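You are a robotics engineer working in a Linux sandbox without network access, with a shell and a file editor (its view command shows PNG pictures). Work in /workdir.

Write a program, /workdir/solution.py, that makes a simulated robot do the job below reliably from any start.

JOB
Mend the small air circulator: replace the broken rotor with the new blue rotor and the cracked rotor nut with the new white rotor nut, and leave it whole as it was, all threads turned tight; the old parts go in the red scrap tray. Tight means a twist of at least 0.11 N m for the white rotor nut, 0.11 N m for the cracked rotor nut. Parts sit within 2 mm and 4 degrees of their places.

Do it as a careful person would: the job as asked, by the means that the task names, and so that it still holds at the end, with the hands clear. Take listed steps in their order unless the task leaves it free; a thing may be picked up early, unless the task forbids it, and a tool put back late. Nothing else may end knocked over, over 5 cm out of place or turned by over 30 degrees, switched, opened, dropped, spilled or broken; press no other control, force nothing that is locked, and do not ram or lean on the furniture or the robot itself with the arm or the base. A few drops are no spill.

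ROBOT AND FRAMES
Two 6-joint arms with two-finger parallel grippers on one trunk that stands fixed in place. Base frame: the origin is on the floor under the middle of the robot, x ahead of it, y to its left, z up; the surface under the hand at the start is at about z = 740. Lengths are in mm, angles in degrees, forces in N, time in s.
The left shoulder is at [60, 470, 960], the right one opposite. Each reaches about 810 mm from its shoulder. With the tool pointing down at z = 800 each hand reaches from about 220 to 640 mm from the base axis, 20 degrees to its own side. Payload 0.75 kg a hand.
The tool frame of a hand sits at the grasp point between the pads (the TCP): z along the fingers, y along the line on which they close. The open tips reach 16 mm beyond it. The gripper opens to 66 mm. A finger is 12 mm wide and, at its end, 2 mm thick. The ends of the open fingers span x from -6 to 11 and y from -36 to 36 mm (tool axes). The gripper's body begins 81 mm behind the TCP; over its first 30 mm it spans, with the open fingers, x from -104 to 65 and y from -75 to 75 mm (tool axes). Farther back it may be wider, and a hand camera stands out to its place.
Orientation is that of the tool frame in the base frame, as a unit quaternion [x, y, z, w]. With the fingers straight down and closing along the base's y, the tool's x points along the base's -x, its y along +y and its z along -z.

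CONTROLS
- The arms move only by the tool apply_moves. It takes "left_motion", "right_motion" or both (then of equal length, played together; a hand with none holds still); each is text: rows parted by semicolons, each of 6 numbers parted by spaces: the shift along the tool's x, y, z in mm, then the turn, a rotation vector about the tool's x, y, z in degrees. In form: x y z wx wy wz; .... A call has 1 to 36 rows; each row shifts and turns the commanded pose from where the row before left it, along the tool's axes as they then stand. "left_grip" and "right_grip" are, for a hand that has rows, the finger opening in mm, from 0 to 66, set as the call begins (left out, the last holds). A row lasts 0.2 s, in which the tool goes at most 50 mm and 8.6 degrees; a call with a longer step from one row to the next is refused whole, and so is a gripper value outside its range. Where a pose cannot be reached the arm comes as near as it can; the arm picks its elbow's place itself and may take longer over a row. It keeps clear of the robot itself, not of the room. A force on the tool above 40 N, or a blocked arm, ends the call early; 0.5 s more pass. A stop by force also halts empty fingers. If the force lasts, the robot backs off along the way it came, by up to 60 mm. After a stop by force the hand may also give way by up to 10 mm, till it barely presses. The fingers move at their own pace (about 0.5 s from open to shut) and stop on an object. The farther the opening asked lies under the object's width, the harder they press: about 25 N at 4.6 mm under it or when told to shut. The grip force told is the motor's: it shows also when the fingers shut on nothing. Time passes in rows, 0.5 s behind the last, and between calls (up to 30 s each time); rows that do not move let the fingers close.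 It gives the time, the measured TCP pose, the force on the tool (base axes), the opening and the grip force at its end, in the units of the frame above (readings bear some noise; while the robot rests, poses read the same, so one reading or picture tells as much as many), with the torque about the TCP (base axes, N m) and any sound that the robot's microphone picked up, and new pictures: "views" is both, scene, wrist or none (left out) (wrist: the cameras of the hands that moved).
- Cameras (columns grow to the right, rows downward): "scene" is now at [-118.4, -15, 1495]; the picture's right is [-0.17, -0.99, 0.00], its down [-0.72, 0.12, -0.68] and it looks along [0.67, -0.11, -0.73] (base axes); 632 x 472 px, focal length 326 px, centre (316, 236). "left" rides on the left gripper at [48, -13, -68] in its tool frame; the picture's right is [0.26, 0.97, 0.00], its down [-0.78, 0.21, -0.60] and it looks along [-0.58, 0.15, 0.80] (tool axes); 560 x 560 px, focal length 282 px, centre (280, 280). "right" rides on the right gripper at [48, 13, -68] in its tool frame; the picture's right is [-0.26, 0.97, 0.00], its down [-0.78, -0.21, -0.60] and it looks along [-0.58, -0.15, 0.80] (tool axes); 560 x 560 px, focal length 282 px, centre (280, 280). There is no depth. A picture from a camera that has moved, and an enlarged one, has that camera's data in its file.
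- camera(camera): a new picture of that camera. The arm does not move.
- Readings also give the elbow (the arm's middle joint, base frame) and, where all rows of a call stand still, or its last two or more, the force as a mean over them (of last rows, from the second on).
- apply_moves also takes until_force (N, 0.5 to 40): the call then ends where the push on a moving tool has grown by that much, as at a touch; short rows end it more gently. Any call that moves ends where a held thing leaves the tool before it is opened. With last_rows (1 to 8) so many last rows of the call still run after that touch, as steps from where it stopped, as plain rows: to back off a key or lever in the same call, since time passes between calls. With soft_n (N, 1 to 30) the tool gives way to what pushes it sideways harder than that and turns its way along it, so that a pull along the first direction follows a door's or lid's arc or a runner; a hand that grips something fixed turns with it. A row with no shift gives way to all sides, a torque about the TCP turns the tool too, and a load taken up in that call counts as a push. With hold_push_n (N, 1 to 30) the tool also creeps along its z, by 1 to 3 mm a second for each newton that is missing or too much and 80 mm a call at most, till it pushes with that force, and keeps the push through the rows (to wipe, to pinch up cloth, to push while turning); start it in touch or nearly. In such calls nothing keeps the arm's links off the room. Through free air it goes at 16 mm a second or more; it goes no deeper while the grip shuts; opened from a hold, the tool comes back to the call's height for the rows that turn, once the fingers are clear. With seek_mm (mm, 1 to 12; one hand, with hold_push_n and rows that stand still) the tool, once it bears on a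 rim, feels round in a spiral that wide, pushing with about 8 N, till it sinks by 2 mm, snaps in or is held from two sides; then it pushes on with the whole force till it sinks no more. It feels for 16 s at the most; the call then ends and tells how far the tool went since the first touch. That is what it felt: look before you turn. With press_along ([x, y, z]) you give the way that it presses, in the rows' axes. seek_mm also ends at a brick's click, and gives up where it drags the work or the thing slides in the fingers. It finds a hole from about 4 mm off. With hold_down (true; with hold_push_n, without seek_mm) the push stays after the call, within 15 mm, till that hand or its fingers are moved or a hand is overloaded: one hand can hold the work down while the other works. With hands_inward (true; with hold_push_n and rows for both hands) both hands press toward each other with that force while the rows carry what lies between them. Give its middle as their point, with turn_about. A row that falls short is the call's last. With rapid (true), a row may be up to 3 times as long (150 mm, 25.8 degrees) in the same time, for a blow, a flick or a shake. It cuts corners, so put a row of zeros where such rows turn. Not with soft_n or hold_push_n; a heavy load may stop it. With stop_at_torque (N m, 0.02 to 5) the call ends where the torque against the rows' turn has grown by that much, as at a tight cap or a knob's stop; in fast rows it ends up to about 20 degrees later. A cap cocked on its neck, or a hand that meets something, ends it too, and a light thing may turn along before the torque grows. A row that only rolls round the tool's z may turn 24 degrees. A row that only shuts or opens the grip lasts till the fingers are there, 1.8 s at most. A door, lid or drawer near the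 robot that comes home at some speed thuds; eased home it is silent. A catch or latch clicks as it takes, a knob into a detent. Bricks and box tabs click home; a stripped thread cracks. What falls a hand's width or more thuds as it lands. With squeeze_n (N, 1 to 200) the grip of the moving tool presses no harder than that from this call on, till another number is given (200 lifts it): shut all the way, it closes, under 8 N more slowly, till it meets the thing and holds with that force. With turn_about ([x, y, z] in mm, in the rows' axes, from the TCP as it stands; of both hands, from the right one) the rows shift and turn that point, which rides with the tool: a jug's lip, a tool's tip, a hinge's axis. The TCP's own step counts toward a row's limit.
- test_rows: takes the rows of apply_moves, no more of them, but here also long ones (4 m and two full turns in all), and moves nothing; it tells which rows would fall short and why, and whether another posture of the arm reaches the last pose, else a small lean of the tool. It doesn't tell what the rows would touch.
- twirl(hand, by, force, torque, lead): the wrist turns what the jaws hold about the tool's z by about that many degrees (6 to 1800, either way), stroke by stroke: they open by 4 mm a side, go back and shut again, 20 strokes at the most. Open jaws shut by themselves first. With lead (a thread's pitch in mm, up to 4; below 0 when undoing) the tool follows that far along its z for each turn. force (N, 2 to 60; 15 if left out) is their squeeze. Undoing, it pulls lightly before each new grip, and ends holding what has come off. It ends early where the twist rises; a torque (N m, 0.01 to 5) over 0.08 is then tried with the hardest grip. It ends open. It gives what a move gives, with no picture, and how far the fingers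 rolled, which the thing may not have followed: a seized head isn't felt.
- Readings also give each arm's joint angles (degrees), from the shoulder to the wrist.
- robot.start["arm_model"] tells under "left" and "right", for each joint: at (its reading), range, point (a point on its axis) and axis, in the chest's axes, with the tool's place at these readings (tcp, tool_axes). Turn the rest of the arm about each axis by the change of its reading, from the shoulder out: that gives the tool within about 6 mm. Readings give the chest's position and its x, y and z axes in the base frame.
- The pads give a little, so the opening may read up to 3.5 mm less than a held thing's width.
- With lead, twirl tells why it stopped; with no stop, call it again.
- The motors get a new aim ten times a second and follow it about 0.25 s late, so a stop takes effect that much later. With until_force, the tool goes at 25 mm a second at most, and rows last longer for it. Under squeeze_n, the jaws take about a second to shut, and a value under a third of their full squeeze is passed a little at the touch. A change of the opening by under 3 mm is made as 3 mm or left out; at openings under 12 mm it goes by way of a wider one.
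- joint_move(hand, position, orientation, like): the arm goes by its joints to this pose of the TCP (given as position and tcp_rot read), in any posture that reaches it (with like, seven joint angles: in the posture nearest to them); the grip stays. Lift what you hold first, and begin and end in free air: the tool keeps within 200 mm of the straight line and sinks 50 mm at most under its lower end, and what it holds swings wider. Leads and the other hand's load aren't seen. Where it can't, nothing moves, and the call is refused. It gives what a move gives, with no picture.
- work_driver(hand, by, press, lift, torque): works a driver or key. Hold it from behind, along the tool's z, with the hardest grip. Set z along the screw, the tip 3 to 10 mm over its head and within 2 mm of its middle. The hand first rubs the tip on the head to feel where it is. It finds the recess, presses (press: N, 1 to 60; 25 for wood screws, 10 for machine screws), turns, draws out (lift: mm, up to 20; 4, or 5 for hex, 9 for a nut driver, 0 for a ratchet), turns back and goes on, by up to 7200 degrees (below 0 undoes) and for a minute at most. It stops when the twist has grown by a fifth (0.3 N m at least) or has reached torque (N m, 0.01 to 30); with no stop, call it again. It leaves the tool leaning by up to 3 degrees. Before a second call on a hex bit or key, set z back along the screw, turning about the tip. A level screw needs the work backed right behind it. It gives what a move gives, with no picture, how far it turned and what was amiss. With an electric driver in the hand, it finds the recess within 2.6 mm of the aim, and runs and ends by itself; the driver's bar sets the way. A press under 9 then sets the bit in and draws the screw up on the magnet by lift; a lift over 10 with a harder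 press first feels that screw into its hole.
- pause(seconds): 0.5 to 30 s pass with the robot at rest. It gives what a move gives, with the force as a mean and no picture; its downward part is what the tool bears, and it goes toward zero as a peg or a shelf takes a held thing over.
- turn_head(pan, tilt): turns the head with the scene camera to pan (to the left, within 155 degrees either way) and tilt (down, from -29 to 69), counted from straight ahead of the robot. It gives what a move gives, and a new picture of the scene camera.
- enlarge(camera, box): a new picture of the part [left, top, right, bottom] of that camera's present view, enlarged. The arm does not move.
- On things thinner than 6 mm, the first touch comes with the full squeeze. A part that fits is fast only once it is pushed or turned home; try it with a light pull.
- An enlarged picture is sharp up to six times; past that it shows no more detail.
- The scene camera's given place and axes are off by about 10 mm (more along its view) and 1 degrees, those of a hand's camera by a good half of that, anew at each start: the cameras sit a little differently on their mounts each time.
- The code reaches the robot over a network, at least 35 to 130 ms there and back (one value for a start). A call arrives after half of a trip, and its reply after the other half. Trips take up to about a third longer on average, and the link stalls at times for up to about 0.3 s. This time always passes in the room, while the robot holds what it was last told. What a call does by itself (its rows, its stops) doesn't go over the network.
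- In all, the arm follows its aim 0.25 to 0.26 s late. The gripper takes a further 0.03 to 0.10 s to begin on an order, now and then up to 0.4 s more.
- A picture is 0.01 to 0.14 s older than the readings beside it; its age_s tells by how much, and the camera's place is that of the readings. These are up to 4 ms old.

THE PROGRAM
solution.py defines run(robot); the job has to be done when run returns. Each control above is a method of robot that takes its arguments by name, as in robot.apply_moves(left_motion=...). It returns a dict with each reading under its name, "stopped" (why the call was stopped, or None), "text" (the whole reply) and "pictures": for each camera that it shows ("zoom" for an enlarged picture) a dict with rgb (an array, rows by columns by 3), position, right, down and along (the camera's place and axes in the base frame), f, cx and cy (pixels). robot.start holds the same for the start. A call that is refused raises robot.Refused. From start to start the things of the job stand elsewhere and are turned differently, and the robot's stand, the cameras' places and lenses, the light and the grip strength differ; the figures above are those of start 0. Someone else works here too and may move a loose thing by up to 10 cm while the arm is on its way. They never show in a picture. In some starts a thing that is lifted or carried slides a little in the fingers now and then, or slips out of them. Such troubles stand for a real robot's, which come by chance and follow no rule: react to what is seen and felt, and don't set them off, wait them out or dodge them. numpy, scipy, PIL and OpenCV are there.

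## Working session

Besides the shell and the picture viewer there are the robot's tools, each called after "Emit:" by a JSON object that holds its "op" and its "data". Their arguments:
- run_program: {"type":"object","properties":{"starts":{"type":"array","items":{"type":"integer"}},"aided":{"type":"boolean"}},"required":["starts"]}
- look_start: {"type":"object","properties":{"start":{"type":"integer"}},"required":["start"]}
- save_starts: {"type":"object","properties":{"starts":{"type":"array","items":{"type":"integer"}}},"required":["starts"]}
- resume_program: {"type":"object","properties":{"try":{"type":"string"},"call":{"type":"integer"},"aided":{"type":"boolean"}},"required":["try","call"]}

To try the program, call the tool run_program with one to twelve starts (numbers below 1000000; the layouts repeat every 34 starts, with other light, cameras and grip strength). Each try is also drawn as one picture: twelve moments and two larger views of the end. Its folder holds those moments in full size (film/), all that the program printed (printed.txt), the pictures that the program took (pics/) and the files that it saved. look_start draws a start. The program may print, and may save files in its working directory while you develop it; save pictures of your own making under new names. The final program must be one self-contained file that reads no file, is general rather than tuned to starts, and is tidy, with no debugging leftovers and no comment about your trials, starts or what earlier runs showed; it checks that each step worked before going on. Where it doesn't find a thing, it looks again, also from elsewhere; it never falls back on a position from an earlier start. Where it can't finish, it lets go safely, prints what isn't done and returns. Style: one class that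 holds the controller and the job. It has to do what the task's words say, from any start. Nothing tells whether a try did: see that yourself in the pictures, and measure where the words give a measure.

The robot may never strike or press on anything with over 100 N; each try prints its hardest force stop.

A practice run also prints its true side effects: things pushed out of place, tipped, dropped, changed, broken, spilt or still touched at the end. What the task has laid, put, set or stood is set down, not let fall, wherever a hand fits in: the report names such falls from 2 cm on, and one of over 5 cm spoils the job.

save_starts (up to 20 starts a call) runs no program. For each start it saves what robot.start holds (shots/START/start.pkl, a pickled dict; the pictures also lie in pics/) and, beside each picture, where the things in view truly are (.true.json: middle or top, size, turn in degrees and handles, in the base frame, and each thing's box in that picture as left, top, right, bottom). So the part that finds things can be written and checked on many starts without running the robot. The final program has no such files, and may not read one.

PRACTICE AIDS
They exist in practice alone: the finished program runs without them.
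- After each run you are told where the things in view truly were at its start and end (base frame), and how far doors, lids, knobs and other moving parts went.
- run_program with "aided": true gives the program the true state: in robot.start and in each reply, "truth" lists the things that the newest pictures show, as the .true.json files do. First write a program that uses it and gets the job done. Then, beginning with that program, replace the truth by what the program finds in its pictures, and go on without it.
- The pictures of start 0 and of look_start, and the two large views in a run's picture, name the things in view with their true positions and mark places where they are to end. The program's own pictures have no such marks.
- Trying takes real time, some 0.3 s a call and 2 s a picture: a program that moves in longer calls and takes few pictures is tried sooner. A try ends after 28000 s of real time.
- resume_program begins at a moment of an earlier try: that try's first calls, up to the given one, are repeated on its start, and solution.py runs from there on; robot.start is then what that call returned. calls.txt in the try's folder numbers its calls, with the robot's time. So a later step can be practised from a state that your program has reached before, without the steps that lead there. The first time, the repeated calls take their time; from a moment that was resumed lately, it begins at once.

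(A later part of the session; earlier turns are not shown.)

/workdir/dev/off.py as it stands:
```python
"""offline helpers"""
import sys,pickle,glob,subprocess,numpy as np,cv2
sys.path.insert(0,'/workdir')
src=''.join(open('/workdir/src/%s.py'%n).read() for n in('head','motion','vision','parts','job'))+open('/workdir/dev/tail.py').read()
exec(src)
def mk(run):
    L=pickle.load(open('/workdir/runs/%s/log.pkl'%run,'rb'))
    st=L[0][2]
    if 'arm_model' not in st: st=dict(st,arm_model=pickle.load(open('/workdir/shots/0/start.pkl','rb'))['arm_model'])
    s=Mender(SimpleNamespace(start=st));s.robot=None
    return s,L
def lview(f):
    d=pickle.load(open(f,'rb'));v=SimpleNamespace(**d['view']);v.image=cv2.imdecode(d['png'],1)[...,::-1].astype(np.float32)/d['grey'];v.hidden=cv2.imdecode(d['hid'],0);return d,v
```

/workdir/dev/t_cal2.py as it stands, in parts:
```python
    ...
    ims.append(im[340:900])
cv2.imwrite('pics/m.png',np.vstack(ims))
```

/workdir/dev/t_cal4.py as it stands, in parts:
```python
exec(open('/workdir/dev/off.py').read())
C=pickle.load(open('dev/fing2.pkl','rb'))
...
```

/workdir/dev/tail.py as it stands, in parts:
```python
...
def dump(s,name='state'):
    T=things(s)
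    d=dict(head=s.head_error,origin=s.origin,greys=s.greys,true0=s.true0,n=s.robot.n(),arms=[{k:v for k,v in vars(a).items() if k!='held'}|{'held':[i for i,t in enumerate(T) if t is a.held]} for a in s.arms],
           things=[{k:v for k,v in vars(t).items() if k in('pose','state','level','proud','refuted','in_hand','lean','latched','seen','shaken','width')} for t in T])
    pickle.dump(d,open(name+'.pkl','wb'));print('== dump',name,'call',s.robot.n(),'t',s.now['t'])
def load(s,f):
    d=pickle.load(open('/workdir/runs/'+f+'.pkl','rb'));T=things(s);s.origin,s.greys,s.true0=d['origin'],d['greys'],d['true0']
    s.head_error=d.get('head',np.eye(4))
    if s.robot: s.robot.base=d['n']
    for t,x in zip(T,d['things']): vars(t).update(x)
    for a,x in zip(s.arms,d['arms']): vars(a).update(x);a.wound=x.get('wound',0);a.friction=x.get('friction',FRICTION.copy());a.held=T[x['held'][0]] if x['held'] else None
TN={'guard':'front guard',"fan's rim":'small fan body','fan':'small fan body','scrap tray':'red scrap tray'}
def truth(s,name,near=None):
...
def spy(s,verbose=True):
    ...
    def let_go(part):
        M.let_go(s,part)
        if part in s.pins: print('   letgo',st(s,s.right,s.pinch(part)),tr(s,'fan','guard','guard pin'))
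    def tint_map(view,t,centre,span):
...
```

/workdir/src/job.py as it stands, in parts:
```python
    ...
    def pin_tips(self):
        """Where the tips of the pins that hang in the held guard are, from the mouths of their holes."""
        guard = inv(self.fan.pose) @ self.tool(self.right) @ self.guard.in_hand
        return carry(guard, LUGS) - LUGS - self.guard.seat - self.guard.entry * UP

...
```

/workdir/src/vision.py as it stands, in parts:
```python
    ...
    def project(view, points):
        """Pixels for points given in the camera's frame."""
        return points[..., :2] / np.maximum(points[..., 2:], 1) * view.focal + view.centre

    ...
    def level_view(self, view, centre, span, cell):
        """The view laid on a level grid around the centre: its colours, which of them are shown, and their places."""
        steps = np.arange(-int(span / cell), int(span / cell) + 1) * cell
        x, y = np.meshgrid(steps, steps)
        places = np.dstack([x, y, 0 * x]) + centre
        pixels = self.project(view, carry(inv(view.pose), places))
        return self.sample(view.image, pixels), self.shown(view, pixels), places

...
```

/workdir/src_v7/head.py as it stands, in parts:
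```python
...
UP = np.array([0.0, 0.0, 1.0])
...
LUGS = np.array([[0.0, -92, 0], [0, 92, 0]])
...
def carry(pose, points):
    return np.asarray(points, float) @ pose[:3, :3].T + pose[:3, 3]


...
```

```bash
cd /workdir && for d in runs/071_*; do echo == $d; head -1 $d/out.txt | cut -c1-120; grep -E 'enter|TRIAL|BIAS|SETBACK|While|Error' $d/out.txt | sed 's/  */ /g; s/\[ /[/g; s/, /,/g' | cut -c1-330; done
```

```text
== runs/071_start17
194/0.92 196/0.83 329/0.93 119/0.94 95/0.99 NO71/0.60 92/1.00 128/0.98 108/1.00 70/0.59 
 139 enter False H[0. 0.2 -0.2 -0.5] 2.4:-6,19,2 2.0:-14,-11,3 -0.7:-14,14,2 -0.6:-13,-1,0 -0.6:-13,-5,-1 1.1:-7,9,1 1.0:-7,0,-1 1.0:-7,-13,-3 1.0:27,4,3 -0.3:23,-14,-3 -0.8:15,-4,3 -1.1:15,-6,5 -1.3:14,-5,5
 159 enter True H[0. 0.2 0. -0.2] 4.8:-2,5,2 4.1:2,4,1 2.6:-9,5,1 1.2:-12,4,1 0.2:-15,1,1 0.2:-9,1,1 0.2:-9,1,1 -1.6:-8,0,1 <[0. 0.3] z[-1.4 -1.8] T[(-1,0),(-1,2)]> -2.6:-6,-9,-1 <[0.9 0.7] z[-2.4 -2.8] T[(-2,0),(-2,3)]> -2.7:-5,-8,-1 <[0.8 0.9] z[-2.3 -3.1] T[(-2,0),(-3,0)]> -6.5:-6,-11,-2 <[0.8 1.7] z[-5.7 -7.2] T[(-6,0),(-6,0
TRIAL 166[(-6,0),(-6,0)] e[-0.9 -1.3 -7.1 -0.5 -1.3 -8. ] fan [-1,0,0] y1 t0
 182 enter True H[-0.1 0.3 -0. -0.1] 5.9:1,5,0 5.9:1,5,0 3.3:-4,5,0 3.0:1,5,0 0.3:-4,-1,-1 0.3:2,0,-1 0.5:10,1,-1 -3.2:-2,4,-1 <[0.7 0.8] z[-3. -3.4] T[(-2,0),(-3,0)]> -3.5:-1,4,-1 <[0.7 0.8] z[-3.3 -3.7] T[(-3,0),(-3,0)]>
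TRIAL 190[(-6,0),(-6,0)] e[-0.5 0.5 -7.3 -0.4 0.5 -7.7] fan [-1,0,0] y1 t0
 229 enter False H[-0.1 0.4 0. -0. ] 2.5:2,3,-3 1.5:4,-5,-3 0.9:-5,15,1 0.1:-10,-17,0 -0.0:-7,5,4 0.2:-22,-16,-4 0.2:-15,3,4 -0.0:-7,-14,-3 0.2:-9,8,4 0.2:-9,-14,-4 2.8:11,10,3 2.8:29,-8,-2
 252 enter True H[-0.1 0.3 0. 0.1] 6.4:-10,7,2 3.5:-6,-8,-1 3.3:-1,-1,0 2.1:-6,0,0 2.1:-6,1,0 2.1:-1,2,0 2.1:2,2,0 2.1:12,0,0 -0.2:4,8,1 -1.2:-6,-10,-2 -2.6:-12,-1,3 <[0.6 0.3] z[-2. -3.2] T[(-1,1),(-4,1)]> -3.2:-3,-2,3 <[0.2 0.3] z[-2.6 -3.8] T[(-2,1),(-4,1)]> -3.4:-2,0,4 <[0.2 0.2] z[-2.9 -4. ] T[(-2,1),(-4,1)]> -3.7:1,1,4 <[0
TRIAL 264[(-6,0),(-6,0)] e[0.2 0.5 -6.5 -0.6 0.5 -8.5] fan [-1,0,0] y1 t0
 287 enter False H[0. 0. -0.1 -0.3] 6.0:14,-11,-3 6.0:4,20,5 4.2:3,1,-3 2.5:-5,3,-3 2.3:-2,-13,-4 -1.7:-5,14,2 <[0.3 0.5] z[-1.9 -1.6] T[(-2,0),(0,4)]> -1.3:-24,-7,2 -1.4:-26,4,5 <[0.9 0.8] z[-1. -1.8] T[(-1,1),(1,10)]> 1.0:-8,-11,-3 1.0:14,26,3 1.2:4,2,-4 -0.0:22,-5,-3 -1.1:8,-1,4 -0.9:4,9,3 -2.4:0,24,-1 <[3.1 1.2] z[-2.9 -1.8]
 306 enter False H[0.2 -0. 0.1 -0.1] 2.5:7,-5,-3 2.0:4,8,-1 1.1:-3,-16,0 1.1:-11,13,5 1.0:3,-5,-3 1.3:-1,1,-3 1.1:3,6,-2 1.3:-10,-4,1 0.1:14,8,4 -0.1:11,-7,-3 -1.5:2,15,4 -1.5:2,-6,-4 -1.7:0,8,2 <[1. 0.3] z[-1.5 -1.8] T[(-1,1),(-1,1)]>
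 325 enter True H[0.2 0.1 0.1 -0.2] 9.2:24,-1,1 9.1:41,10,3 9.2:36,-7,-3 7.4:36,1,3 3.5:26,4,1 1.6:19,-13,-2 -1.1:9,-18,-2 -1.0:-5,3,0 -1.3:-1,7,-1 -1.2:4,3,-2 -1.5:10,3,-2 <[0.5 0.2] z[-1.8 -1.1] T[(-2,1),(-1,1)]> -3.6:2,1,-4 <[0.5 0.2] z[-4. -3.1] T[(-4,0),(-3,0)]>
TRIAL 331[(-6,0),(-6,0)] e[-0.8 0.8 -5.5 0.2 0.8 -7. ] fan [-1,0,0] y1 t0
BIAS (1.4,0,0)
 374 enter False H[-0.1 0.3 0.1 0.2] 5.0:-4,-12,-5 3.1:-31,14,2 3.3:-28,-7,1 4.1:-22,2,3 4.2:-4,7,2 4.3:7,-16,-5 2.6:2,20,2 -1.2:2,5,5 -1.2:-7,3,0 -1.2:-9,3,0 -1.2:-9,3,0 -1.2:-7,4,0 -1.2:-6,4,0 -1.2:-4,4,0 -1.2:3,5,0 -1.2:7,6,0 -1.2:11,6,0
 395 enter False H[-0.1 0. -0. 0.2] 1.7:-1,3,3 0.9:-33,-21,-3 0.6:-15,24,6 0.8:0,-9,-1 0.7:4,25,-3 0.5:3,9,-2 -0.9:2,6,-3 -0.9:2,6,-3 -2.5:2,9,-2 <[0. 1.3] z[-2.4 -2.7] T[(-2,1),(-3,1)]> -2.5:2,9,-2 <[0. 1.3] z[-2.4 -2.7] T[(-2,1),(-3,1)]> -2.7:2,9,-2 <[0. 1.3] z[-2.6 -2.9] T[(-2,1),(-3,1)]> -2.8:3,8,-2 <[0. 1.3] z[-2.7 -3. ] T[
 416 enter False H[0.1 0.1 -0. -0.2] 2.8:5,-1,-3 2.0:0,0,-3 2.0:7,0,-3 1.2:10,-2,-3 -0.6:-8,-2,-3 -1.1:-7,-2,-3 -1.1:-7,-2,-3 -1.1:-1,-2,-3 -1.1:2,-3,-3 -1.2:8,-3,-3 -2.8:1,2,-3 <[0.4 0.1] z[-2.8 -2.8] T[(-2,0),(-2,0)]> -2.8:3,2,-2 <[0.4 0.1] z[-2.7 -2.9] T[(-2,0),(-2,0)]> -2.9:3,1,-1 <[0.4 0.1] z[-2.7 -3. ] T[(-3,0),(-2,0)]>
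 433 enter True H[0.1 0.1 -0. -0.2] 3.7:2,30,6 0.8:1,-1,-8 0.8:1,-1,0 0.8:1,-1,0 0.1:8,-5,1 -1.4:-2,1,4 <[0.1 0.4] z[-0.8 -1.9] T[(-1,0),(-1,1)]> -1.4:-2,16,-2 -2.4:0,3,-3 <[0.4 0. ] z[-2. -2.7] T[(-2,0),(-2,0)]> -6.1:-6,-8,-6 <[0.9 1.2] z[-5.8 -6.3] T[(-6,0),(-6,0)]>
TRIAL 440[(-6,0),(-6,0)] e[-0.6 -0.5 -7.5 0.9 -0.5 -7.7] fan [-1,0,0] y1 t0
BIAS (0,0,0.9)
 457 enter False H[-0.2 0.3 -0. 0.1] 6.3:10,-15,-1 4.4:2,4,2 2.4:7,-20,0 2.4:1,19,6 -2.0:-8,16,-5 <[0.3 1.7] z[-2. -2.1] T[(-1,3),(0,0)]> -1.9:-13,12,-5 <[0.4 2.2] z[-1.8 -2.1] T[(-1,1),(1,1)]> -2.1:-13,13,-3 <[0.5 2.1] z[-2. -2.3] T[(-2,1),(1,2)]> -2.1:-10,8,-4 <[0.5 2.8] z[-2. -2.2] T[(-2,1),(0,13)]>
 479 enter True H[-0. 0.1 -0. 0. ] 8.7:43,7,-5 2.5:31,7,-5 1.7:23,7,-4 0.6:10,9,-4 -1.0:9,2,-3 -2.7:3,-4,-3 <[0.1 0.5] z[-2.9 -2.5] T[(-2,0),(-2,0)]> -2.5:-9,0,-2 <[0.9 0.4] z[-2.7 -2.4] T[(-2,0),(-2,0)]> -2.5:-6,0,2 <[0.9 0.4] z[-2.7 -2.3] T[(-2,0),(-2,0)]> -2.5:-3,7,2 <[0.4 0.6] z[-2.9 -2.2] T[(-2,0),(-2,0)]> -2.5:1,-8,1 <[0.7
TRIAL 484[(-6,0),(-6,0)] e[0.9 -0.4 -7.8 0.4 -0.4 -7.2] fan [-1,0,0] y1 t0
BIAS (0,1.5,0)
 523 enter False H[-0.2 0.2 -0.1 0.1] 6.6:-4,-5,-3 6.7:12,18,4 4.7:4,0,-3 4.4:2,-1,-1 2.7:-9,-3,-2 2.7:5,27,4 2.7:-4,-8,-7 1.7:3,21,2 -0.0:3,-6,2 0.1:1,21,6 -2.9:-5,-1,-1 <[5.4 0.8] z[-3.3 -2.5] T[(0,15),(-3,1)]>
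 539 enter True H[0.1 0.1 -0. -0.1] 1.8:7,5,2 1.3:8,0,1 0.5:1,0,1 -0.8:-3,-7,0 -1.1:4,18,4 -2.9:2,-3,-3 <[0.3 0.6] z[-2.7 -3. ] T[(-2,1),(-2,1)]> -2.8:2,-6,-2 <[0.1 0.9] z[-2.7 -3. ] T[(-2,1),(-2,1)]> -3.1:8,7,4 <[1.3 0.3] z[-3. -3.1] T[(-2,1),(-2,1)]>
TRIAL 547[(-5,1),(-6,0)] e[-0.1 0.3 -5.6 -0.7 0.3 -7.6] fan [-1,0,0] y1 t0
BIAS (-1.5,0,0.3)
 569 enter False H[0.1 0.1 0. -0.1] 5.3:11,35,6 2.3:-21,3,-10 2.3:-21,-3,-2 2.3:-18,-3,-2 2.3:-12,-4,-2 0.6:9,28,4 -1.4:7,27,4 -1.9:15,22,1 <[2.1 0.4] z[-2.6 -1.3] T[(0,0),(1,2)]> -1.9:16,22,0 <[2.1 0.4] z[-2.6 -1.3] T[(0,0),(1,3)]> -2.0:16,20,0 <[2.1 1.7] z[-2.7 -1.4] T[(0,0),(0,10)]> -2.0:15,17,1 <[2. 1.7] z[-2.7 -1.3] T[(0,0)
 590 enter True H[0. 0.3 0.2 0.2] 7.8:14,-17,-4 5.1:3,28,5 -0.5:-16,20,-3 -0.2:-17,-8,-3 -0.1:-15,12,2 -0.3:-10,-7,2 -0.5:-5,16,7 -0.9:-1,-8,0 -2.4:-7,5,-2 <[0.4 0.8] z[-1.8 -3. ] T[(-1,2),(-4,1)]> -2.7:4,5,-2 <[0.6 1.3] z[-2.3 -3.1] T[(-1,1),(-4,1)]> -3.1:8,6,0 <[1.1 1.6] z[-2.7 -3.4] T[(-2,1),(-4,1)]> -6.0:11,7,0 <[1.3 0.7] z[
TRIAL 593[(-5,1),(-6,0)] e[0.2 1.2 -6. 0.7 1.2 -6.1] fan [-1,0,0] y1 t0
== runs/071_start20
206/0.94 174/0.83 251/0.90 89/0.90 76/1.00 NO68/0.65 71/1.00 128/1.00 111/1.00 68/0.65 
 133 enter True H[0. 0.4 0.1 0. ] 1.7:0,-1,0 0.4:-3,-4,0 0.4:-3,-4,0 0.3:0,-4,0 0.4:9,-1,0 -1.5:7,0,0 <[0. 0.8] z[-0.9 -2.1] T[(0,1),(-2,1)]> -1.5:6,1,0 <[0. 0.8] z[-0.8 -2.1] T[(0,1),(-2,1)]> -5.0:-2,-2,0 <[0.5 0.6] z[-4.2 -5.8] T[(-4,1),(-6,0)]>
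TRIAL 140[(-5,0),(-6,0)] e[0.4 0.9 -6.3 0.5 0.9 -7.1] fan [0,0,0] y0 t0
 159 enter False H[-0. -0.2 -0.3 -0.6] 4.0:11,-11,-2 2.7:0,11,-1 2.2:-3,-5,-1 0.3:-8,-3,-1 0.3:-18,-5,-1 0.2:-15,-5,-1 0.2:-11,-5,-1 0.2:-11,-5,-1 0.2:-2,-3,-1 0.4:0,-3,-1 0.4:0,-3,-1 0.3:9,-4,-1 0.4:27,-4,-1 -0.5:31,-2,0
 181 enter True H[-0.1 0.1 -0.3 -0.7] 6.9:7,-1,3 5.7:5,-1,3 5.7:5,-1,3 4.2:5,-1,3 4.2:5,-1,3 2.4:6,-1,3 0.2:1,-3,2 0.2:5,-3,2 -1.3:0,0,3 -2.5:-2,0,3 <[0.4 0.6] z[-2.5 -2.6] T[(-2,0),(-2,0)]> -2.5:-1,-1,3 <[0.4 0.6] z[-2.6 -2.5] T[(-2,0),(-2,0)]> -2.7:-1,1,3 <[0.4 0.6] z[-2.8 -2.7] T[(-2,0),(-2,0)]> -3.7:2,4,2 <[0.3 0.7] z[-3.8 -
TRIAL 187[(-5,1),(-6,0)] e[0.4 0.8 -5.7 0.7 0.8 -6.7] fan [0,0,0] y0 t0
 228 enter True H[-0.2 0.3 -0. 0.1] 3.9:6,2,-2 1.7:10,2,-2 1.2:5,2,-2 -0.1:-2,4,-2 -0.1:-8,5,-2 -0.2:-11,2,-2 -0.2:-7,0,-2 -0.1:-3,-2,-2 0.1:5,-2,-1 0.1:5,-2,-1 -1.2:20,-3,-2 -1.5:22,-4,-2 <[0.7 0.7] z[-2.1 -0.9] T[(-1,5),(0,7)]> -5.1:-9,-9,-1 <[0.6 0.3] z[-4.9 -5.4] T[(-5,0),(-6,0)]>
TRIAL 236[(-6,0),(-6,0)] e[0.7 -1. -6.7 -0.2 -1. -7.2] fan [0,0,0] y0 t0
 249 enter True H[-0.2 0.2 -0.1 -0. ] 4.8:5,7,0 4.1:6,3,0 2.9:5,4,0 1.6:4,5,0 -0.3:2,5,0 -0.3:4,6,0 -3.8:-7,0,-1 <[0.9 0.6] z[-3.3 -4.4] T[(-3,1),(-4,1)]>
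TRIAL 255[(-6,0),(-6,0)] e[0.1 1. -6.1 -0. 1. -7.2] fan [0,0,0] y0 t0
BIAS (1.4,0,0)
 295 enter False H[0. 0.3 0. -0.1] 1.4:-27,-10,-2 0.2:-14,-18,-4 0.0:-24,-14,2 0.0:-21,-13,3 1.8:-12,-17,3 2.5:-6,-15,3 3.8:1,-15,3 3.8:4,-15,3 3.7:8,-15,3 3.9:22,-16,3 1.5:25,-17,3
 310 enter False H[-0.1 0.1 1.2 1. ] -0.1:-29,-11,0 -0.0:-29,-11,0 -0.1:-27,-11,0 -0.1:-22,-12,0 -0.4:-5,-13,-1 -0.8:-3,-10,0 -1.0:4,-2,0 -1.2:19,10,2 -2.5:18,14,2 <[0.3 0.7] z[-2.6 -2.3] T[(-1,12),(-1,12)]>
 332 enter True H[-0. -0.1 -0.4 -0.8] 4.7:9,1,0 1.9:-4,2,2 1.9:-4,2,2 1.9:0,1,2 -1.0:-5,2,2 -1.0:-6,2,2 -1.0:-3,2,2 -2.1:4,3,2 <[0.5 1. ] z[-1.7 -2.6] T[(-2,0),(-2,0)]> -2.2:3,3,2 <[0.5 1. ] z[-1.7 -2.6] T[(-2,0),(-2,0)]> -2.4:5,5,1 <[0.5 0.9] z[-2.1 -2.6] T[(-3,1),(-2,0)]> -3.1:3,6,1 <[0.5 0.9] z[-2.9 -3.2] T[(-3,1),(-3,1)]> -5
TRIAL 339[(-6,0),(-6,0)] e[-0.7 -0.8 -6.4 -0.8 -0.8 -7.1] fan [0,0,0] y0 t0
BIAS (0,0,0.9)
 353 enter False H[-0.1 0.5 0.2 0.1] 5.7:-14,-9,-1 2.8:-17,-12,1 0.8:-22,-15,0 0.6:-18,-15,1 -0.2:-5,-13,1 -0.2:-2,-13,1 -0.5:1,-12,1 -1.7:5,-13,1 <[1.5 3.7] z[-1.1 -2.4] T[(0,5),(0,20)]>
 376 enter True H[-0.2 0.4 -0.1 0. ] 1.7:8,-5,-3 0.5:7,-2,-2 -0.9:-1,0,-2 -0.9:-1,0,-2 -2.6:-8,1,-1 <[0.8 0.3] z[-2.3 -3. ] T[(-2,0),(-3,1)]> -2.6:-8,1,-1 <[0.9 0.3] z[-2.3 -3. ] T[(-2,1),(-3,1)]> -2.6:-8,1,1 <[0.9 0.3] z[-2.3 -3. ] T[(-2,1),(-3,1)]> -2.6:-5,1,1 <[0.9 0.3] z[-2.4 -2.9] T[(-2,1),(-3,1)]> -2.6:-1,1,1 <[0.7 0.1] z[
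TRIAL 382[(-6,0),(-6,0)] e[0.5 1. -6.3 0.2 1. -6.6] fan [0,0,0] y0 t0
BIAS (0,1.5,0)
 417 enter False H[-0. 0.3 0.1 -0.2] 3.8:-1,1,0 3.8:0,1,0 3.1:9,2,1 0.7:0,2,1 0.6:0,1,0 0.7:6,2,0 -1.7:1,3,2 <[3.1 0.7] z[-1.4 -2. ] T[(0,7),(-1,7)]>
 444 enter True H[0.1 -0. -0.1 -0.7] 6.6:26,-3,2 4.8:12,-4,2 4.4:14,12,-1 3.0:4,0,-3 3.0:-3,-2,-1 2.6:1,-2,-1 2.5:7,-2,-1 -0.7:-4,-2,-1 -1.9:-7,0,-1 <[0.9 0.9] z[-2.2 -1.7] T[(-2,0),(-2,0)]> -1.9:-7,-1,-1 <[0.9 0.9] z[-2.1 -1.7] T[(-2,0),(-2,0)]> -1.9:-2,-1,-1 <[0.9 0.9] z[-2.3 -1.6] T[(-2,0),(-1,0)]> -1.9:-2,-1,-1 <[0.9 0.9] z[
TRIAL 452[(-6,0),(-6,0)] e[0.4 -0.7 -7.1 -0.1 -0.7 -7.1] fan [0,0,0] y0 t0
BIAS (-1.5,0,0.3)
 462 enter True H[-0.1 0.1 -0.1 0. ] 6.3:27,1,-4 2.5:20,3,-4 1.9:24,4,-4 -3.9:2,-12,-7 <[1.2 0.5] z[-3.6 -4.2] T[(-3,1),(-4,1)]>
TRIAL 467[(-6,0),(-6,0)] e[-0.1 1.2 -6.2 0.3 1.2 -6.5] fan [0,0,0] y0 t0
== runs/071_start26
183/0.93 165/0.80 189/0.86 91/0.91 79/0.95 NO69/0.68 76/1.00 128/1.00 94/1.00 69/0.68 
 147 enter False H[-0. 0. -3.4 0.1] 12.3:29,-23,-8 12.4:31,10,7 11.7:28,-23,-2 4.0:11,8,1 4.0:5,-29,-6 1.3:2,17,8 1.0:-14,-16,-7 1.0:-9,19,1 3.0:-2,-21,3 2.9:-5,12,7 2.4:29,-21,-1 -0.2:14,18,3 -3.0:11,17,-2 <[2.8 1.6] z[-4.4 -1.6] T[(0,19),(0,0)]>
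 166 enter True H[-0. -0.1 -0.1 -0. ] -0.1:-3,-27,-4 -0.1:-10,13,3 0.0:4,-19,-7 -0.3:3,11,0 -0.4:-2,-13,1 -0.6:-3,15,7 -0.9:-6,-18,-4 -0.6:-1,21,3 -0.6:8,-14,-6 -0.2:12,21,5 -3.1:8,11,-1 <[0.5 1.4] z[-3.2 -2.9] T[(-2,8),(-2,8)]> -4.8:9,7,-1 <[0.6 1.5] z[-5. -4.5] T[(-4,0),(-5,0)]>
TRIAL 171[(-6,0),(-6,0)] e[-1.2 1.4 -6.6 0.2 1.4 -5.8] fan [0,0,0] y0 t0
 187 enter True H[0. -0.2 -0.9 -0.8] 1.3:3,-2,-5 -0.8:-1,-2,-4 -0.7:0,-1,-4 -1.6:-1,0,-2 <[0. 0.2] z[-1.4 -1.9] T[(-1,0),(-1,0)]> -1.6:-1,0,-2 <[0. 0.2] z[-1.4 -1.9] T[(-1,0),(-1,0)]> -1.5:4,2,-2 -1.5:6,2,-2 -4.3:0,0,0 <[0.8 0.8] z[-4.1 -4.5] T[(-4,0),(-4,0)]>
TRIAL 195[(-6,0),(-6,0)] e[-1.4 1.7 -9.3 -0.5 1.7 -6. ] fan [0,0,0] y0 t0
 234 enter True H[-0. 0.1 -0.2 -0.4] 0.1:5,-31,0 0.0:0,20,7 -1.4:-1,-18,-4 -1.6:-2,20,2 -1.5:0,-11,-1 -1.8:-2,17,4 <[0.8 0.8] z[-1.6 -2.1] T[(-1,0),(-1,2)]> -2.8:10,2,-1 <[0.8 0. ] z[-3.1 -2.5] T[(-3,0),(-2,1)]> -2.8:10,3,-1 <[0.8 0. ] z[-3.1 -2.5] T[(-3,0),(-2,1)]> -4.7:2,1,0 <[0.4 0.1] z[-5.1 -4.4] T[(-5,0),(-4,0)]>
TRIAL 243[(-6,0),(-6,0)] e[0.3 1.4 -8.6 0.4 1.4 -6.8] fan [0,0,0] y-1 t0
 260 enter True H[-0.1 0. -0.2 -0.2] 1.3:10,4,-1 0.1:3,-22,-5 -1.3:-6,8,1 -1.3:-8,-27,3 <[0.7 1.3] z[-0.6 -2.1] T[(0,1),(-1,10)]> -1.4:-6,-6,7 <[1. 0.6] z[-0.8 -2.1] T[(0,1),(-2,0)]> -1.3:6,-5,3 -1.3:6,-5,3 -1.1:22,-1,4 -3.4:9,2,4 <[1.1 0.9] z[-3.5 -3.3] T[(-3,0),(-3,0)]>
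TRIAL 267[(-6,0),(-6,0)] e[0.5 1.2 -7.6 0.7 1.2 -7.2] fan [0,0,0] y-1 t0
BIAS (1.4,0,0)
 307 enter True H[-0.1 0. -0.2 -0.1] 4.1:-12,-3,-1 4.1:-12,-3,-1 4.2:0,-4,0 2.7:-4,-1,2 2.8:2,0,2 0.1:-3,-1,4 0.1:-1,-1,4 -0.5:3,5,2 -3.1:-3,6,3 <[0.7 0.6] z[-2.9 -3.3] T[(-2,1),(-2,1)]> -3.4:-3,7,4 <[0.8 0.6] z[-3.3 -3.5] T[(-2,1),(-3,1)]>
TRIAL 313[(-6,0),(-6,0)] e[1. 1.1 -8.2 0.1 1.1 -7.7] fan [0,0,0] y-1 t0
BIAS (0,0,0.9)
 341 enter False H[-0. 0. 0.1 -0.1] 4.1:-20,-1,-1 4.1:-20,-1,-1 4.3:-14,6,1 3.3:0,-2,3 1.4:-6,-12,-1 -0.7:-12,-5,-4 <[0. 0.7] z[0.5 -1.8] T[(1,1),(-1,0)]> -0.6:-8,-3,1 <[0. 0.7] z[0.6 -1.9] T[(1,1),(-1,1)]> -0.9:-7,-4,1 <[0. 0.7] z[0.4 -2.2] T[(1,1),(-2,1)]> -1.8:3,-5,1 <[1. 0.8] z[-0.5 -3.1] T[(0,2),(-3,1)]> -1.8:5,-3,2 <[1.1 0
 360 enter True H[0. 0. -0.1 -0.2] 5.4:-6,-5,1 5.3:12,4,3 2.0:5,-1,5 0.4:-3,-4,4 0.3:-19,-2,-1 0.3:-18,8,0 0.6:-6,0,-1 0.5:4,0,0 0.5:4,0,0 0.7:17,-4,0 -2.0:13,11,-1 <[1.1 1.1] z[-2.6 -1.4] T[(-1,6),(0,12)]> -4.3:-3,1,-1 <[0.6 0.3] z[-4.2 -4.3] T[(-3,0),(-4,0)]>
TRIAL 367[(-6,0),(-6,0)] e[-1.3 -0.7 -7.7 -0.4 -0.7 -6.8] fan [0,0,0] y-1 t0
BIAS (0,1.5,0)
 405 enter False H[-0. 0.1 0.2 0.1] 1.3:-3,0,2 0.3:-1,-1,3 0.5:0,-4,2 0.8:-1,21,1 0.6:-19,19,-4 1.1:-2,7,5 1.4:6,5,2 1.5:10,6,1 -2.7:-2,0,1 <[5.8 1.3] z[-2.6 -2.9] T[(0,19),(0,19)]>
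 422 enter True H[-0.2 0.2 -0. -0. ] 1.6:0,13,2 1.6:0,8,3 1.7:0,5,1 1.7:2,6,-1 1.3:8,7,1 0.6:5,5,0 -0.9:3,7,-1 -1.2:5,8,0 -1.7:6,7,0 <[0.6 0.6] z[-2.1 -1.3] T[(-2,0),(-1,0)]> -3.3:-1,0,1 <[0.3 0.6] z[-3.6 -3.1] T[(-3,0),(-3,0)]>
TRIAL 430[(-6,0),(-6,0)] e[-0. 1.1 -8.1 -0.3 1.1 -6. ] fan [0,0,0] y-1 t0
BIAS (-1.5,0,0.3)
 448 enter False H[-0. 0.1 -0.5 -0.8] 1.9:19,16,0 1.5:18,17,0 -0.2:8,18,2 -0.7:-6,18,2 -0.6:-4,18,2 -0.6:-2,18,2 -0.6:-2,18,2 -0.2:9,20,3 -1.5:12,14,2 -1.7:13,14,3 <[0.6 1.7] z[-2.1 -1.2] T[(-1,10),(0,0)]> -1.8:14,12,3 <[0.9 1.7] z[-2.5 -1.2] T[(-1,11),(0,0)]>
 464 enter True H[-0. 0. -0. -0.1] 5.5:8,9,1 2.1:-4,12,2 2.1:-4,12,2 2.2:2,13,3 2.4:3,8,2 1.2:6,9,4 1.2:6,9,4 -1.5:1,11,4 <[0. 0.6] z[-2. -0.9] T[(-2,1),(0,1)]> -3.7:-3,-1,0 <[0.8 0.6] z[-4.3 -3.1] T[(-4,1),(-3,1)]>
TRIAL 476[(-6,0),(-6,0)] e[0.7 1.4 -8.5 -0.3 1.4 -6. ] fan [0,0,0] y-1 t0
== runs/071_start9
172/0.88 159/0.80 289/0.92 84/0.91 75/0.97 NO65/0.65 67/1.00 128/1.00 75/1.00 65/0.65 
 135 enter True H[-0.1 0.1 -0.1 0.2] 6.8:3,-8,0 6.4:4,-3,-1 5.0:-6,-2,0 4.0:-1,-2,0 2.7:2,-4,-1 2.0:1,-2,0 0.9:4,3,-1 -0.8:0,2,-2 -1.5:2,1,-3 <[0. 0.3] z[-1.1 -1.8] T[(-1,0),(-2,0)]> -2.0:4,3,-1 <[0. 0.7] z[-1.7 -2.2] T[(-1,0),(-2,0)]> -4.5:0,1,1 <[0. 0.7] z[-4.3 -4.7] T[(-4,0),(-5,0)]>
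TRIAL 141[(-6,0),(-6,0)] e[1. 1.1 -6.6 0.3 1.1 -6.4] fan [0,0,0] y0 t0
 154 enter False H[-0. -0.2 -0.6 -0.9] 5.3:11,-1,3 4.1:3,-1,3 3.2:-2,-1,1 3.2:2,-1,1 1.4:-8,-3,1 1.0:-8,-2,-2 -1.7:-14,-1,-2 <[1.1 3.6] z[-1.6 -1.9] T[(-1,1),(0,9)]>
 173 enter True H[0. 0.5 0.7 0.1] 5.6:9,-5,5 3.5:-3,-6,3 2.5:-8,-5,3 2.2:-7,-5,3 1.5:-4,-2,3 0.8:1,-6,3 -0.1:7,-6,3 -1.3:6,-7,3 -1.9:9,-7,3 <[0.5 0.9] z[-2.2 -1.6] T[(-1,0),(-2,0)]> -2.5:4,-1,4 <[0.8 0.9] z[-2.8 -2.2] T[(-2,0),(-3,0)]> -3.8:7,2,4 <[0.8 0.9] z[-4.1 -3.5] T[(-3,0),(-4,0)]>
TRIAL 180[(-6,0),(-6,0)] e[1.4 1.3 -7.3 0.3 1.3 -6.7] fan [0,0,0] y0 t0
 225 enter False H[0. 0. -3.6 -0.1] 6.3:26,4,1 5.3:23,7,1 3.3:12,5,0 1.7:4,5,0 -0.7:-11,7,0 -0.7:-11,6,-2 -1.0:-6,6,-3 -1.1:-7,6,-3 -1.1:-7,6,-3 -1.4:-6,5,-4 -1.6:-5,4,-4 -1.6:-5,4,-4 -1.6:-4,4,-4 -1.6:-3,4,-4 -1.7:0,3,-4 -1.5:5,0,-3 -1.8:12,-5,-4 <[2.1 6.5] z[-1.9 -1.6] T[(0,2),(1,3)]>
 248 enter True H[0. 0. -0. -0.1] 4.7:18,5,0 3.3:6,2,-1 2.5:5,3,0 1.0:-9,3,0 0.8:-4,4,0 0.8:-5,3,0 0.7:9,2,0 0.7:9,2,-2 -0.9:0,0,-2 -1.2:0,0,-2 -1.7:1,0,-2 <[0. 0.1] z[-1.9 -1.4] T[(-2,0),(-1,0)]> -2.8:2,-7,-1 <[0. 0.5] z[-2.9 -2.7] T[(-3,0),(-2,0)]> -2.9:2,-5,1 <[0. 0.5] z[-3. -2.9] T[(-3,0),(-2,0)]> -4.7:8,3,3 <[0. 0.2] z[-5.1
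TRIAL 256[(-6,0),(-6,0)] e[1.6 0.9 -7.6 0.6 0.9 -7.4] fan [0,0,0] y0 t0
 282 enter True H[-0.1 0.3 -0.1 -0.1] 5.1:11,11,4 4.2:3,9,-4 3.5:2,9,-3 3.0:1,8,-4 2.5:2,10,-3 0.8:-8,10,-3 -0.0:-4,10,-3 -1.6:-12,8,-3 <[0.3 0.7] z[-1.2 -2. ] T[(0,4),(-1,0)]> -1.6:-11,9,-3 <[0.3 0.7] z[-1.2 -2. ] T[(0,4),(-1,0)]> -1.6:-10,7,-3 <[0.3 0.7] z[-1.2 -1.9] T[(0,6),(-1,0)]> -2.0:-6,6,-4 <[0.3 0.4] z[-1.7 -2.3] T[(0,6
TRIAL 288[(-6,0),(-6,0)] e[0.7 1. -7.6 1.8 1. -7.8] fan [0,0,0] y0 t0
BIAS (1.4,0,0)
 330 enter True H[0. -0. 0.3 -0.5] 4.6:0,-20,-3 3.6:-9,-1,4 3.7:2,-3,2 3.4:1,1,1 3.3:5,2,2 2.1:8,1,1 0.6:1,0,1 -0.3:-7,2,2 -1.5:-6,3,2 -1.8:0,2,2 <[0.8 0.8] z[-1.8 -1.8] T[(-1,1),(-1,1)]> -2.2:-2,3,2 <[0.6 0.7] z[-2.2 -2.2] T[(-2,1),(-2,2)]> -3.3:-3,9,1 <[0.6 0.7] z[-3.4 -3.3] T[(-3,0),(-3,0)]>
TRIAL 336[(-6,0),(-6,0)] e[0.2 0.5 -6. 0.1 0.5 -7.5] fan [0,0,0] y0 t0
BIAS (0,0,0.9)
 360 enter False H[-0. -0.2 -0.4 -0.8] 5.8:15,3,2 5.8:15,3,2 3.2:-1,3,2 3.1:4,3,2 3.1:4,3,2 1.3:-5,3,2 1.0:1,3,2 -0.4:-3,1,2 -0.7:2,1,2 -0.8:1,1,2 -0.9:2,-1,2 -1.2:3,-2,2 -1.2:2,-1,2 -1.4:2,-1,2 <[0.7 1.9] z[-1.9 -1. ] T[(-1,4),(0,7)]> -1.7:2,-2,2 <[1. 2.] z[-2.1 -1.3] T[(-1,4),(0,8)]> -1.7:5,-2,2 <[1.1 2.1] z[-2.2 -1.2] T[(-1,5
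 380 enter True H[-0.1 0.2 -0.6 -0.3] 7.6:27,3,-3 5.2:13,-6,-3 4.1:6,-2,-2 3.2:9,0,-2 1.5:2,0,-2 1.5:2,0,-2 0.7:1,1,0 0.1:1,2,0 -1.1:0,3,0 -2.3:-1,-1,0 <[0.2 1. ] z[-2.6 -2.1] T[(-2,0),(-2,0)]> -2.8:0,-2,1 <[0.2 0.9] z[-3. -2.5] T[(-3,0),(-2,0)]> -3.4:3,1,0 <[0.2 0.9] z[-3.7 -3. ] T[(-3,0),(-3,0)]>
TRIAL 385[(-6,0),(-6,0)] e[0.1 -0.2 -6.2 -0.1 -0.2 -6.4] fan [1,0,0] y0 t0
BIAS (0,1.5,0)
 422 enter False H[-0. 0.3 0. -0.1] 6.5:-3,6,5 5.1:-2,5,-2 4.2:2,4,-4 3.6:5,1,-4 2.2:-8,3,-4 1.9:-2,3,-4 1.9:-2,3,-4 0.4:-1,5,-4 -0.6:3,2,-4 -2.3:-5,3,-4 <[4.1 0.8] z[-2.3 -2.3] T[(0,9),(0,11)]>
 443 enter True H[0. 0.1 1.2 0.1] 5.0:-2,2,1 4.9:0,5,2 3.2:3,4,2 3.1:2,3,2 2.2:-2,2,1 2.2:0,2,0 1.6:4,2,0 0.6:6,4,0 -0.4:-1,3,0 -1.4:2,2,0 -1.9:4,2,-1 <[0. 1.2] z[-1.7 -2.2] T[(-1,0),(0,12)]> -2.7:-1,5,2 <[0.2 1.7] z[-2.5 -2.9] T[(-2,0),(0,18)]> -3.2:1,2,1 <[0.2 1.7] z[-3.1 -3.3] T[(-3,0),(0,18)]>
TRIAL 448[(-5,1),(-2,34)] e[-0.1 0.4 -5.7 -0.7 0.4 -6.6] fan [1,0,0] y0 t0
```

```bash
cd /workdir && cat > dev/t_pin.py <<'E'
exec(open('/workdir/dev/off.py').read())
D=[]
for run in sys.argv[1:]:
    s,L=mk(run);d=pickle.load(open(f'runs/{run}/s02.pkl','rb')) if os.path.exists(f'runs/{run}/s02.pkl') else None
    base=0
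    if d is None:
        f=open(f'runs/{run}/out.txt').readline().split()[1];d=pickle.load(open('runs/'+f,'rb'));base=d['n']
    pics=[p for p in sorted(glob.glob(f'runs/{run}/pics/*_right.png'),key=lambda p:int(p.split('/')[-1].split('_')[0]))]
    calls=[i for i,e in enumerate(L) if e[0]=='camera' and e[1]['camera']=='right'];pics=pics[-len(calls):]
    seq=None
    for i,p in zip(calls,pics):
        f=f'runs/{run}/o_%03d.pkl'%(i+base)
        if os.path.exists(f):
            o,v=lview(f);seq=None
            if o['tag']=='held guard': seq=dict(run=run,pose=o['pose'],view={k:x for k,x in vars(v).items() if k!='image'},grey=o['grey'],shots=[]);D.append(seq)
        elif seq is not None:
            P=sorted([t for t in L[i][2]['truth'] if t['name']=='guard pin' and 'centre' in t],key=lambda t:t['centre'][1])
            G=[t for t in L[i][2]['truth'] if t['name']=='front guard' and 'centre' in t][0]
            seq['shots'].append((i+base,p,[(int(t['centre'][2]-749-112),t['tilt']) for t in P],G['centre'][2]-871))
D=[d for d in D if len(d['shots'])>1]
pickle.dump(D,open('dev/pinset.pkl','wb'));print(len(D),sum(len(d['shots']) for d in D))
rows=[]
def crop(d,sh,k):
    v=SimpleNamespace(**d['view']);u=s.project(v,carry(d['pose'],LUGS[k]+12*UP))
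    im=cv2.resize(cv2.getRectSubPix(cv2.imread(sh[1]),(90,90),tuple(u)),None,fx=2,fy=2,interpolation=cv2.INTER_CUBIC)
    cv2.putText(im,'%s %d'%(sh[2][k],sh[3]),(2,14),0,.45,(0,255,0),1);return im
for d in D:
    for k in (0,1):
        b=[sh for sh in d['shots'] if len(sh[2])==2 and sh[2][k][0]-sh[3]>=2 and sh[2][k][1]<30]
        if b: rows.append(np.vstack([crop(d,d['shots'][0],k),crop(d,b[-1],k)]))
rows=rows[::-1][:16];rows+=[0*rows[0]]*(16-len(rows))
cv2.imwrite('pics/m.png',np.vstack([np.hstack(rows[:8]),np.hstack(rows[8:])]))
E
python3 dev/t_pin.py 071_start17 071_start20 071_start26 071_start9
```

```text
49 227
```

View /workdir/pics/m.png

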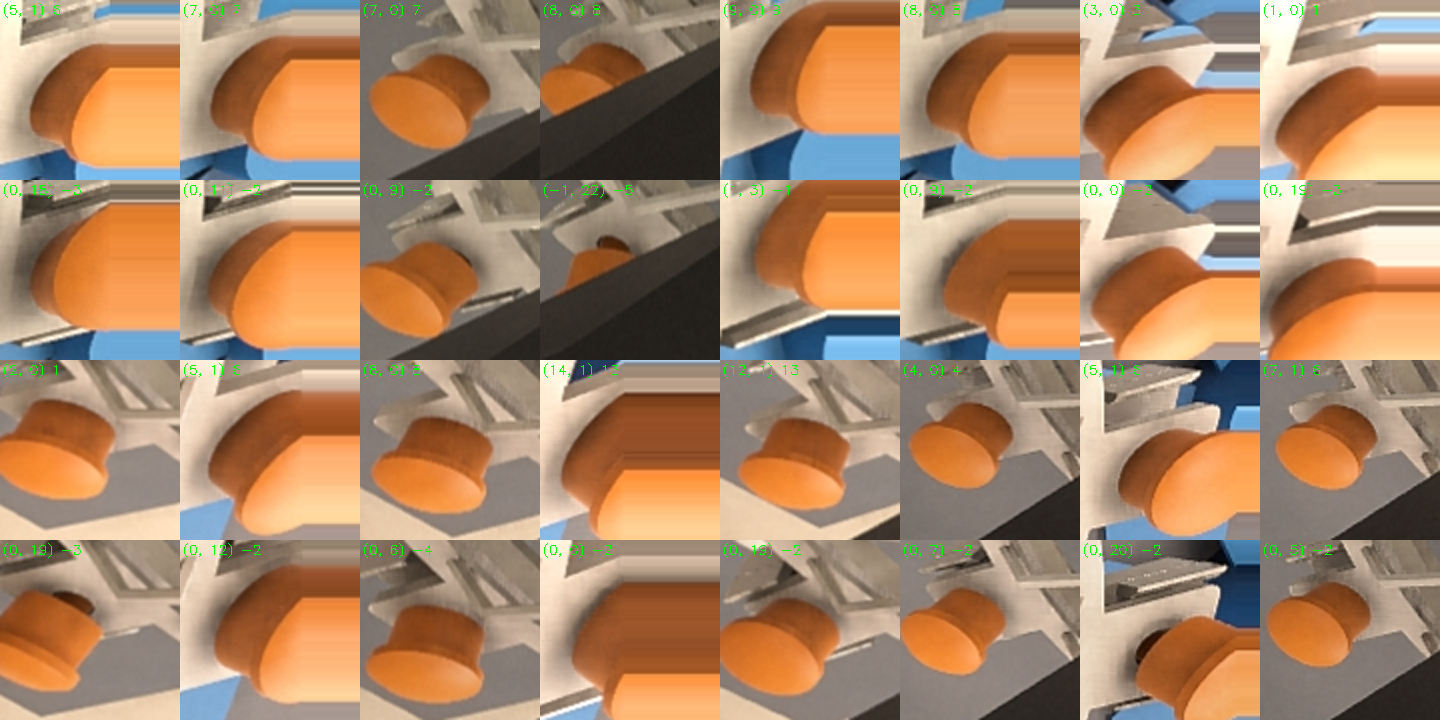

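```bash
cd /workdir && cat > dev/t_pin2.py <<'E'
exec(open('/workdir/dev/off.py').read())
D=pickle.load(open('dev/pinset.pkl','rb'));s,_=mk('071_start9');R=[]
def patch(d,sh,k):
    v=SimpleNamespace(**d['view']);v.image=cv2.GaussianBlur(cv2.imread(sh[1])[...,::-1].astype(np.float32),(0,0),.7)/d['grey'];v.pose=inv(d['pose'])
    c,shown,_=s.level_view(v,LUGS[k]+17*UP,24,.5)
    return c,shown&(c[...,3]>.3)
for d in D:
    for k in (0,1):
        c0,m0=patch(d,d['shots'][0],k)
        for sh in d['shots'][1:]:
            if len(sh[2])<2 or sh[3]>0: continue
            c,m=patch(d,sh,k);u=m|m0
            ch=(m^m0)|(u&(np.abs(np.log((c[...,0]+.05)/(c0[...,0]+.05)))>.25))
            R.append((sh[2][k][0]-sh[3],sh[2][k][1],sh[3],k,ch.sum()/max(u.sum(),1),ch.sum()/np.sqrt(u.sum()+1)/2,m0.sum()/4,int(d['run'][9:]),sh[0]))
R=np.array(R);np.set_printoptions(precision=2)
ok=(R[:,0]<=1)&(R[:,1]<=3);print('in',ok.sum(),np.percentile(R[ok,4:6],[50,80,90,95,99,100],axis=0).T)
print(R[(R[:,0]>=2)&(R[:,2]<=-2)|(R[:,1]>12)])
E
python3 dev/t_pin2.py
```

```text
in 290 [[ 0.1   0.19  0.28  0.38  1.    1.  ]
 [ 1.5   2.84  4.1   5.49  6.92 10.01]]
[[  2.     1.    -3.     0.     0.06   1.31 403.    17.   246.  ]
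 [  2.    19.    -2.     0.     0.43   9.72 393.75  17.   287.  ]
 [  2.     4.    -2.     1.     0.09   1.71 334.    17.   276.  ]
 [  2.     6.    -2.     1.     0.22   4.2  334.    17.   287.  ]
 [  2.     0.    -2.     1.     0.26   4.99 332.    17.   451.  ]
 [  1.    13.    -1.     1.     0.47   9.75 332.    17.   457.  ]
 [  2.    15.    -2.     0.     0.62  14.11 400.5   17.   523.  ]
 [  2.     0.    -2.     0.     0.27   5.63 394.5   17.   561.  ]
 [  2.     0.    -2.     0.     0.27   5.61 394.5   17.   563.  ]
 [  2.     0.    -2.     0.     0.22   4.67 394.5   17.   565.  ]
 [  2.     0.    -2.     0.     0.24   5.15 394.5   17.   567.  ]
 [  2.    20.    -2.     0.     0.71  15.89 394.5   17.   569.  ]
 [  3.     2.    -2.     1.     0.1    1.86 330.5   17.   561.  ]
 [  3.     3.    -2.     1.     0.11   2.01 330.5   17.   563.  ]
 [  2.    10.    -2.     1.     0.32   6.2  330.5   17.   565.  ]
 [  2.    11.    -2.     1.     0.34   6.61 330.5   17.   567.  ]
 [  2.    11.    -2.     1.     0.34   6.68 330.5   17.   569.  ]
 [  2.     1.    -3.     0.     0.06   1.25 404.    17.   586.  ]
 [  2.    12.    -3.     0.     0.14   2.55 306.5   20.   310.  ]
 [  2.    12.    -3.     1.     0.39   5.66 214.75  20.   310.  ]
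 [  2.     5.    -2.     0.     0.21   3.85 291.    20.   353.  ]
 [  2.    20.    -2.     1.     0.81  12.85 216.75  20.   353.  ]
 [  2.     7.    -2.     0.     0.26   4.99 325.25  20.   417.  ]
 [  2.    19.    -2.     0.     0.36   8.26 401.    26.   147.  ]
 [  2.     0.    -2.     1.     0.42   3.88  79.5   26.   147.  ]
 [  4.     6.    -4.     0.     0.45  10.43 443.25  26.   341.  ]
 [  2.    12.    -2.     1.     0.25   3.2  153.5   26.   358.  ]
 [  3.    19.    -3.     0.     0.51  10.91 386.75  26.   405.  ]
 [  3.    19.    -3.     1.     0.46   6.93 156.25  26.   405.  ]
 [  2.     0.    -2.     1.     0.32   4.69 195.5   26.   446.  ]
 [  2.     0.    -2.     1.     0.32   4.59 195.5   26.   448.  ]
 [  2.     9.    -2.     1.     0.58   5.33  83.5    9.   154.  ]
 [  2.     8.    -2.     0.     1.     0.58   0.5    9.   280.  ]
 [  4.    22.    -5.     0.     1.     0.58   0.5    9.   282.  ]
 [  2.     9.    -2.     0.     0.45   6.63 183.25   9.   422.  ]
 [  2.    11.    -2.     1.     0.27   2.42  77.75   9.   422.  ]
 [  2.    12.    -2.     1.     0.43   3.91  71.     9.   439.  ]
 [  3.    18.    -3.     1.     0.57   5.32  71.     9.   441.  ]
 [  3.    18.    -3.     1.     0.63   5.84  71.     9.   443.  ]
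 [  4.    34.    -6.     1.     0.91  10.21  71.     9.   448.  ]]
```

```bash
cd /workdir && python3 - <<'E'
import pickle,cv2,numpy as np
D=pickle.load(open('dev/pinset.pkl','rb'))
ims=[]
for run,n in (('071_start9',282),('071_start9',443),('071_start26',147),('071_start26',405),('071_start17',287),('071_start20',353)):
    for d in D:
        if d['run']==run and any(sh[0]==n for sh in d['shots']): ims.append(cv2.imread(d['shots'][0][1])[120:460])
cv2.imwrite('pics/m.png',np.vstack([np.hstack(ims[k:k+2]) for k in (0,2,4)]))
E
```

```text
(no output)
```

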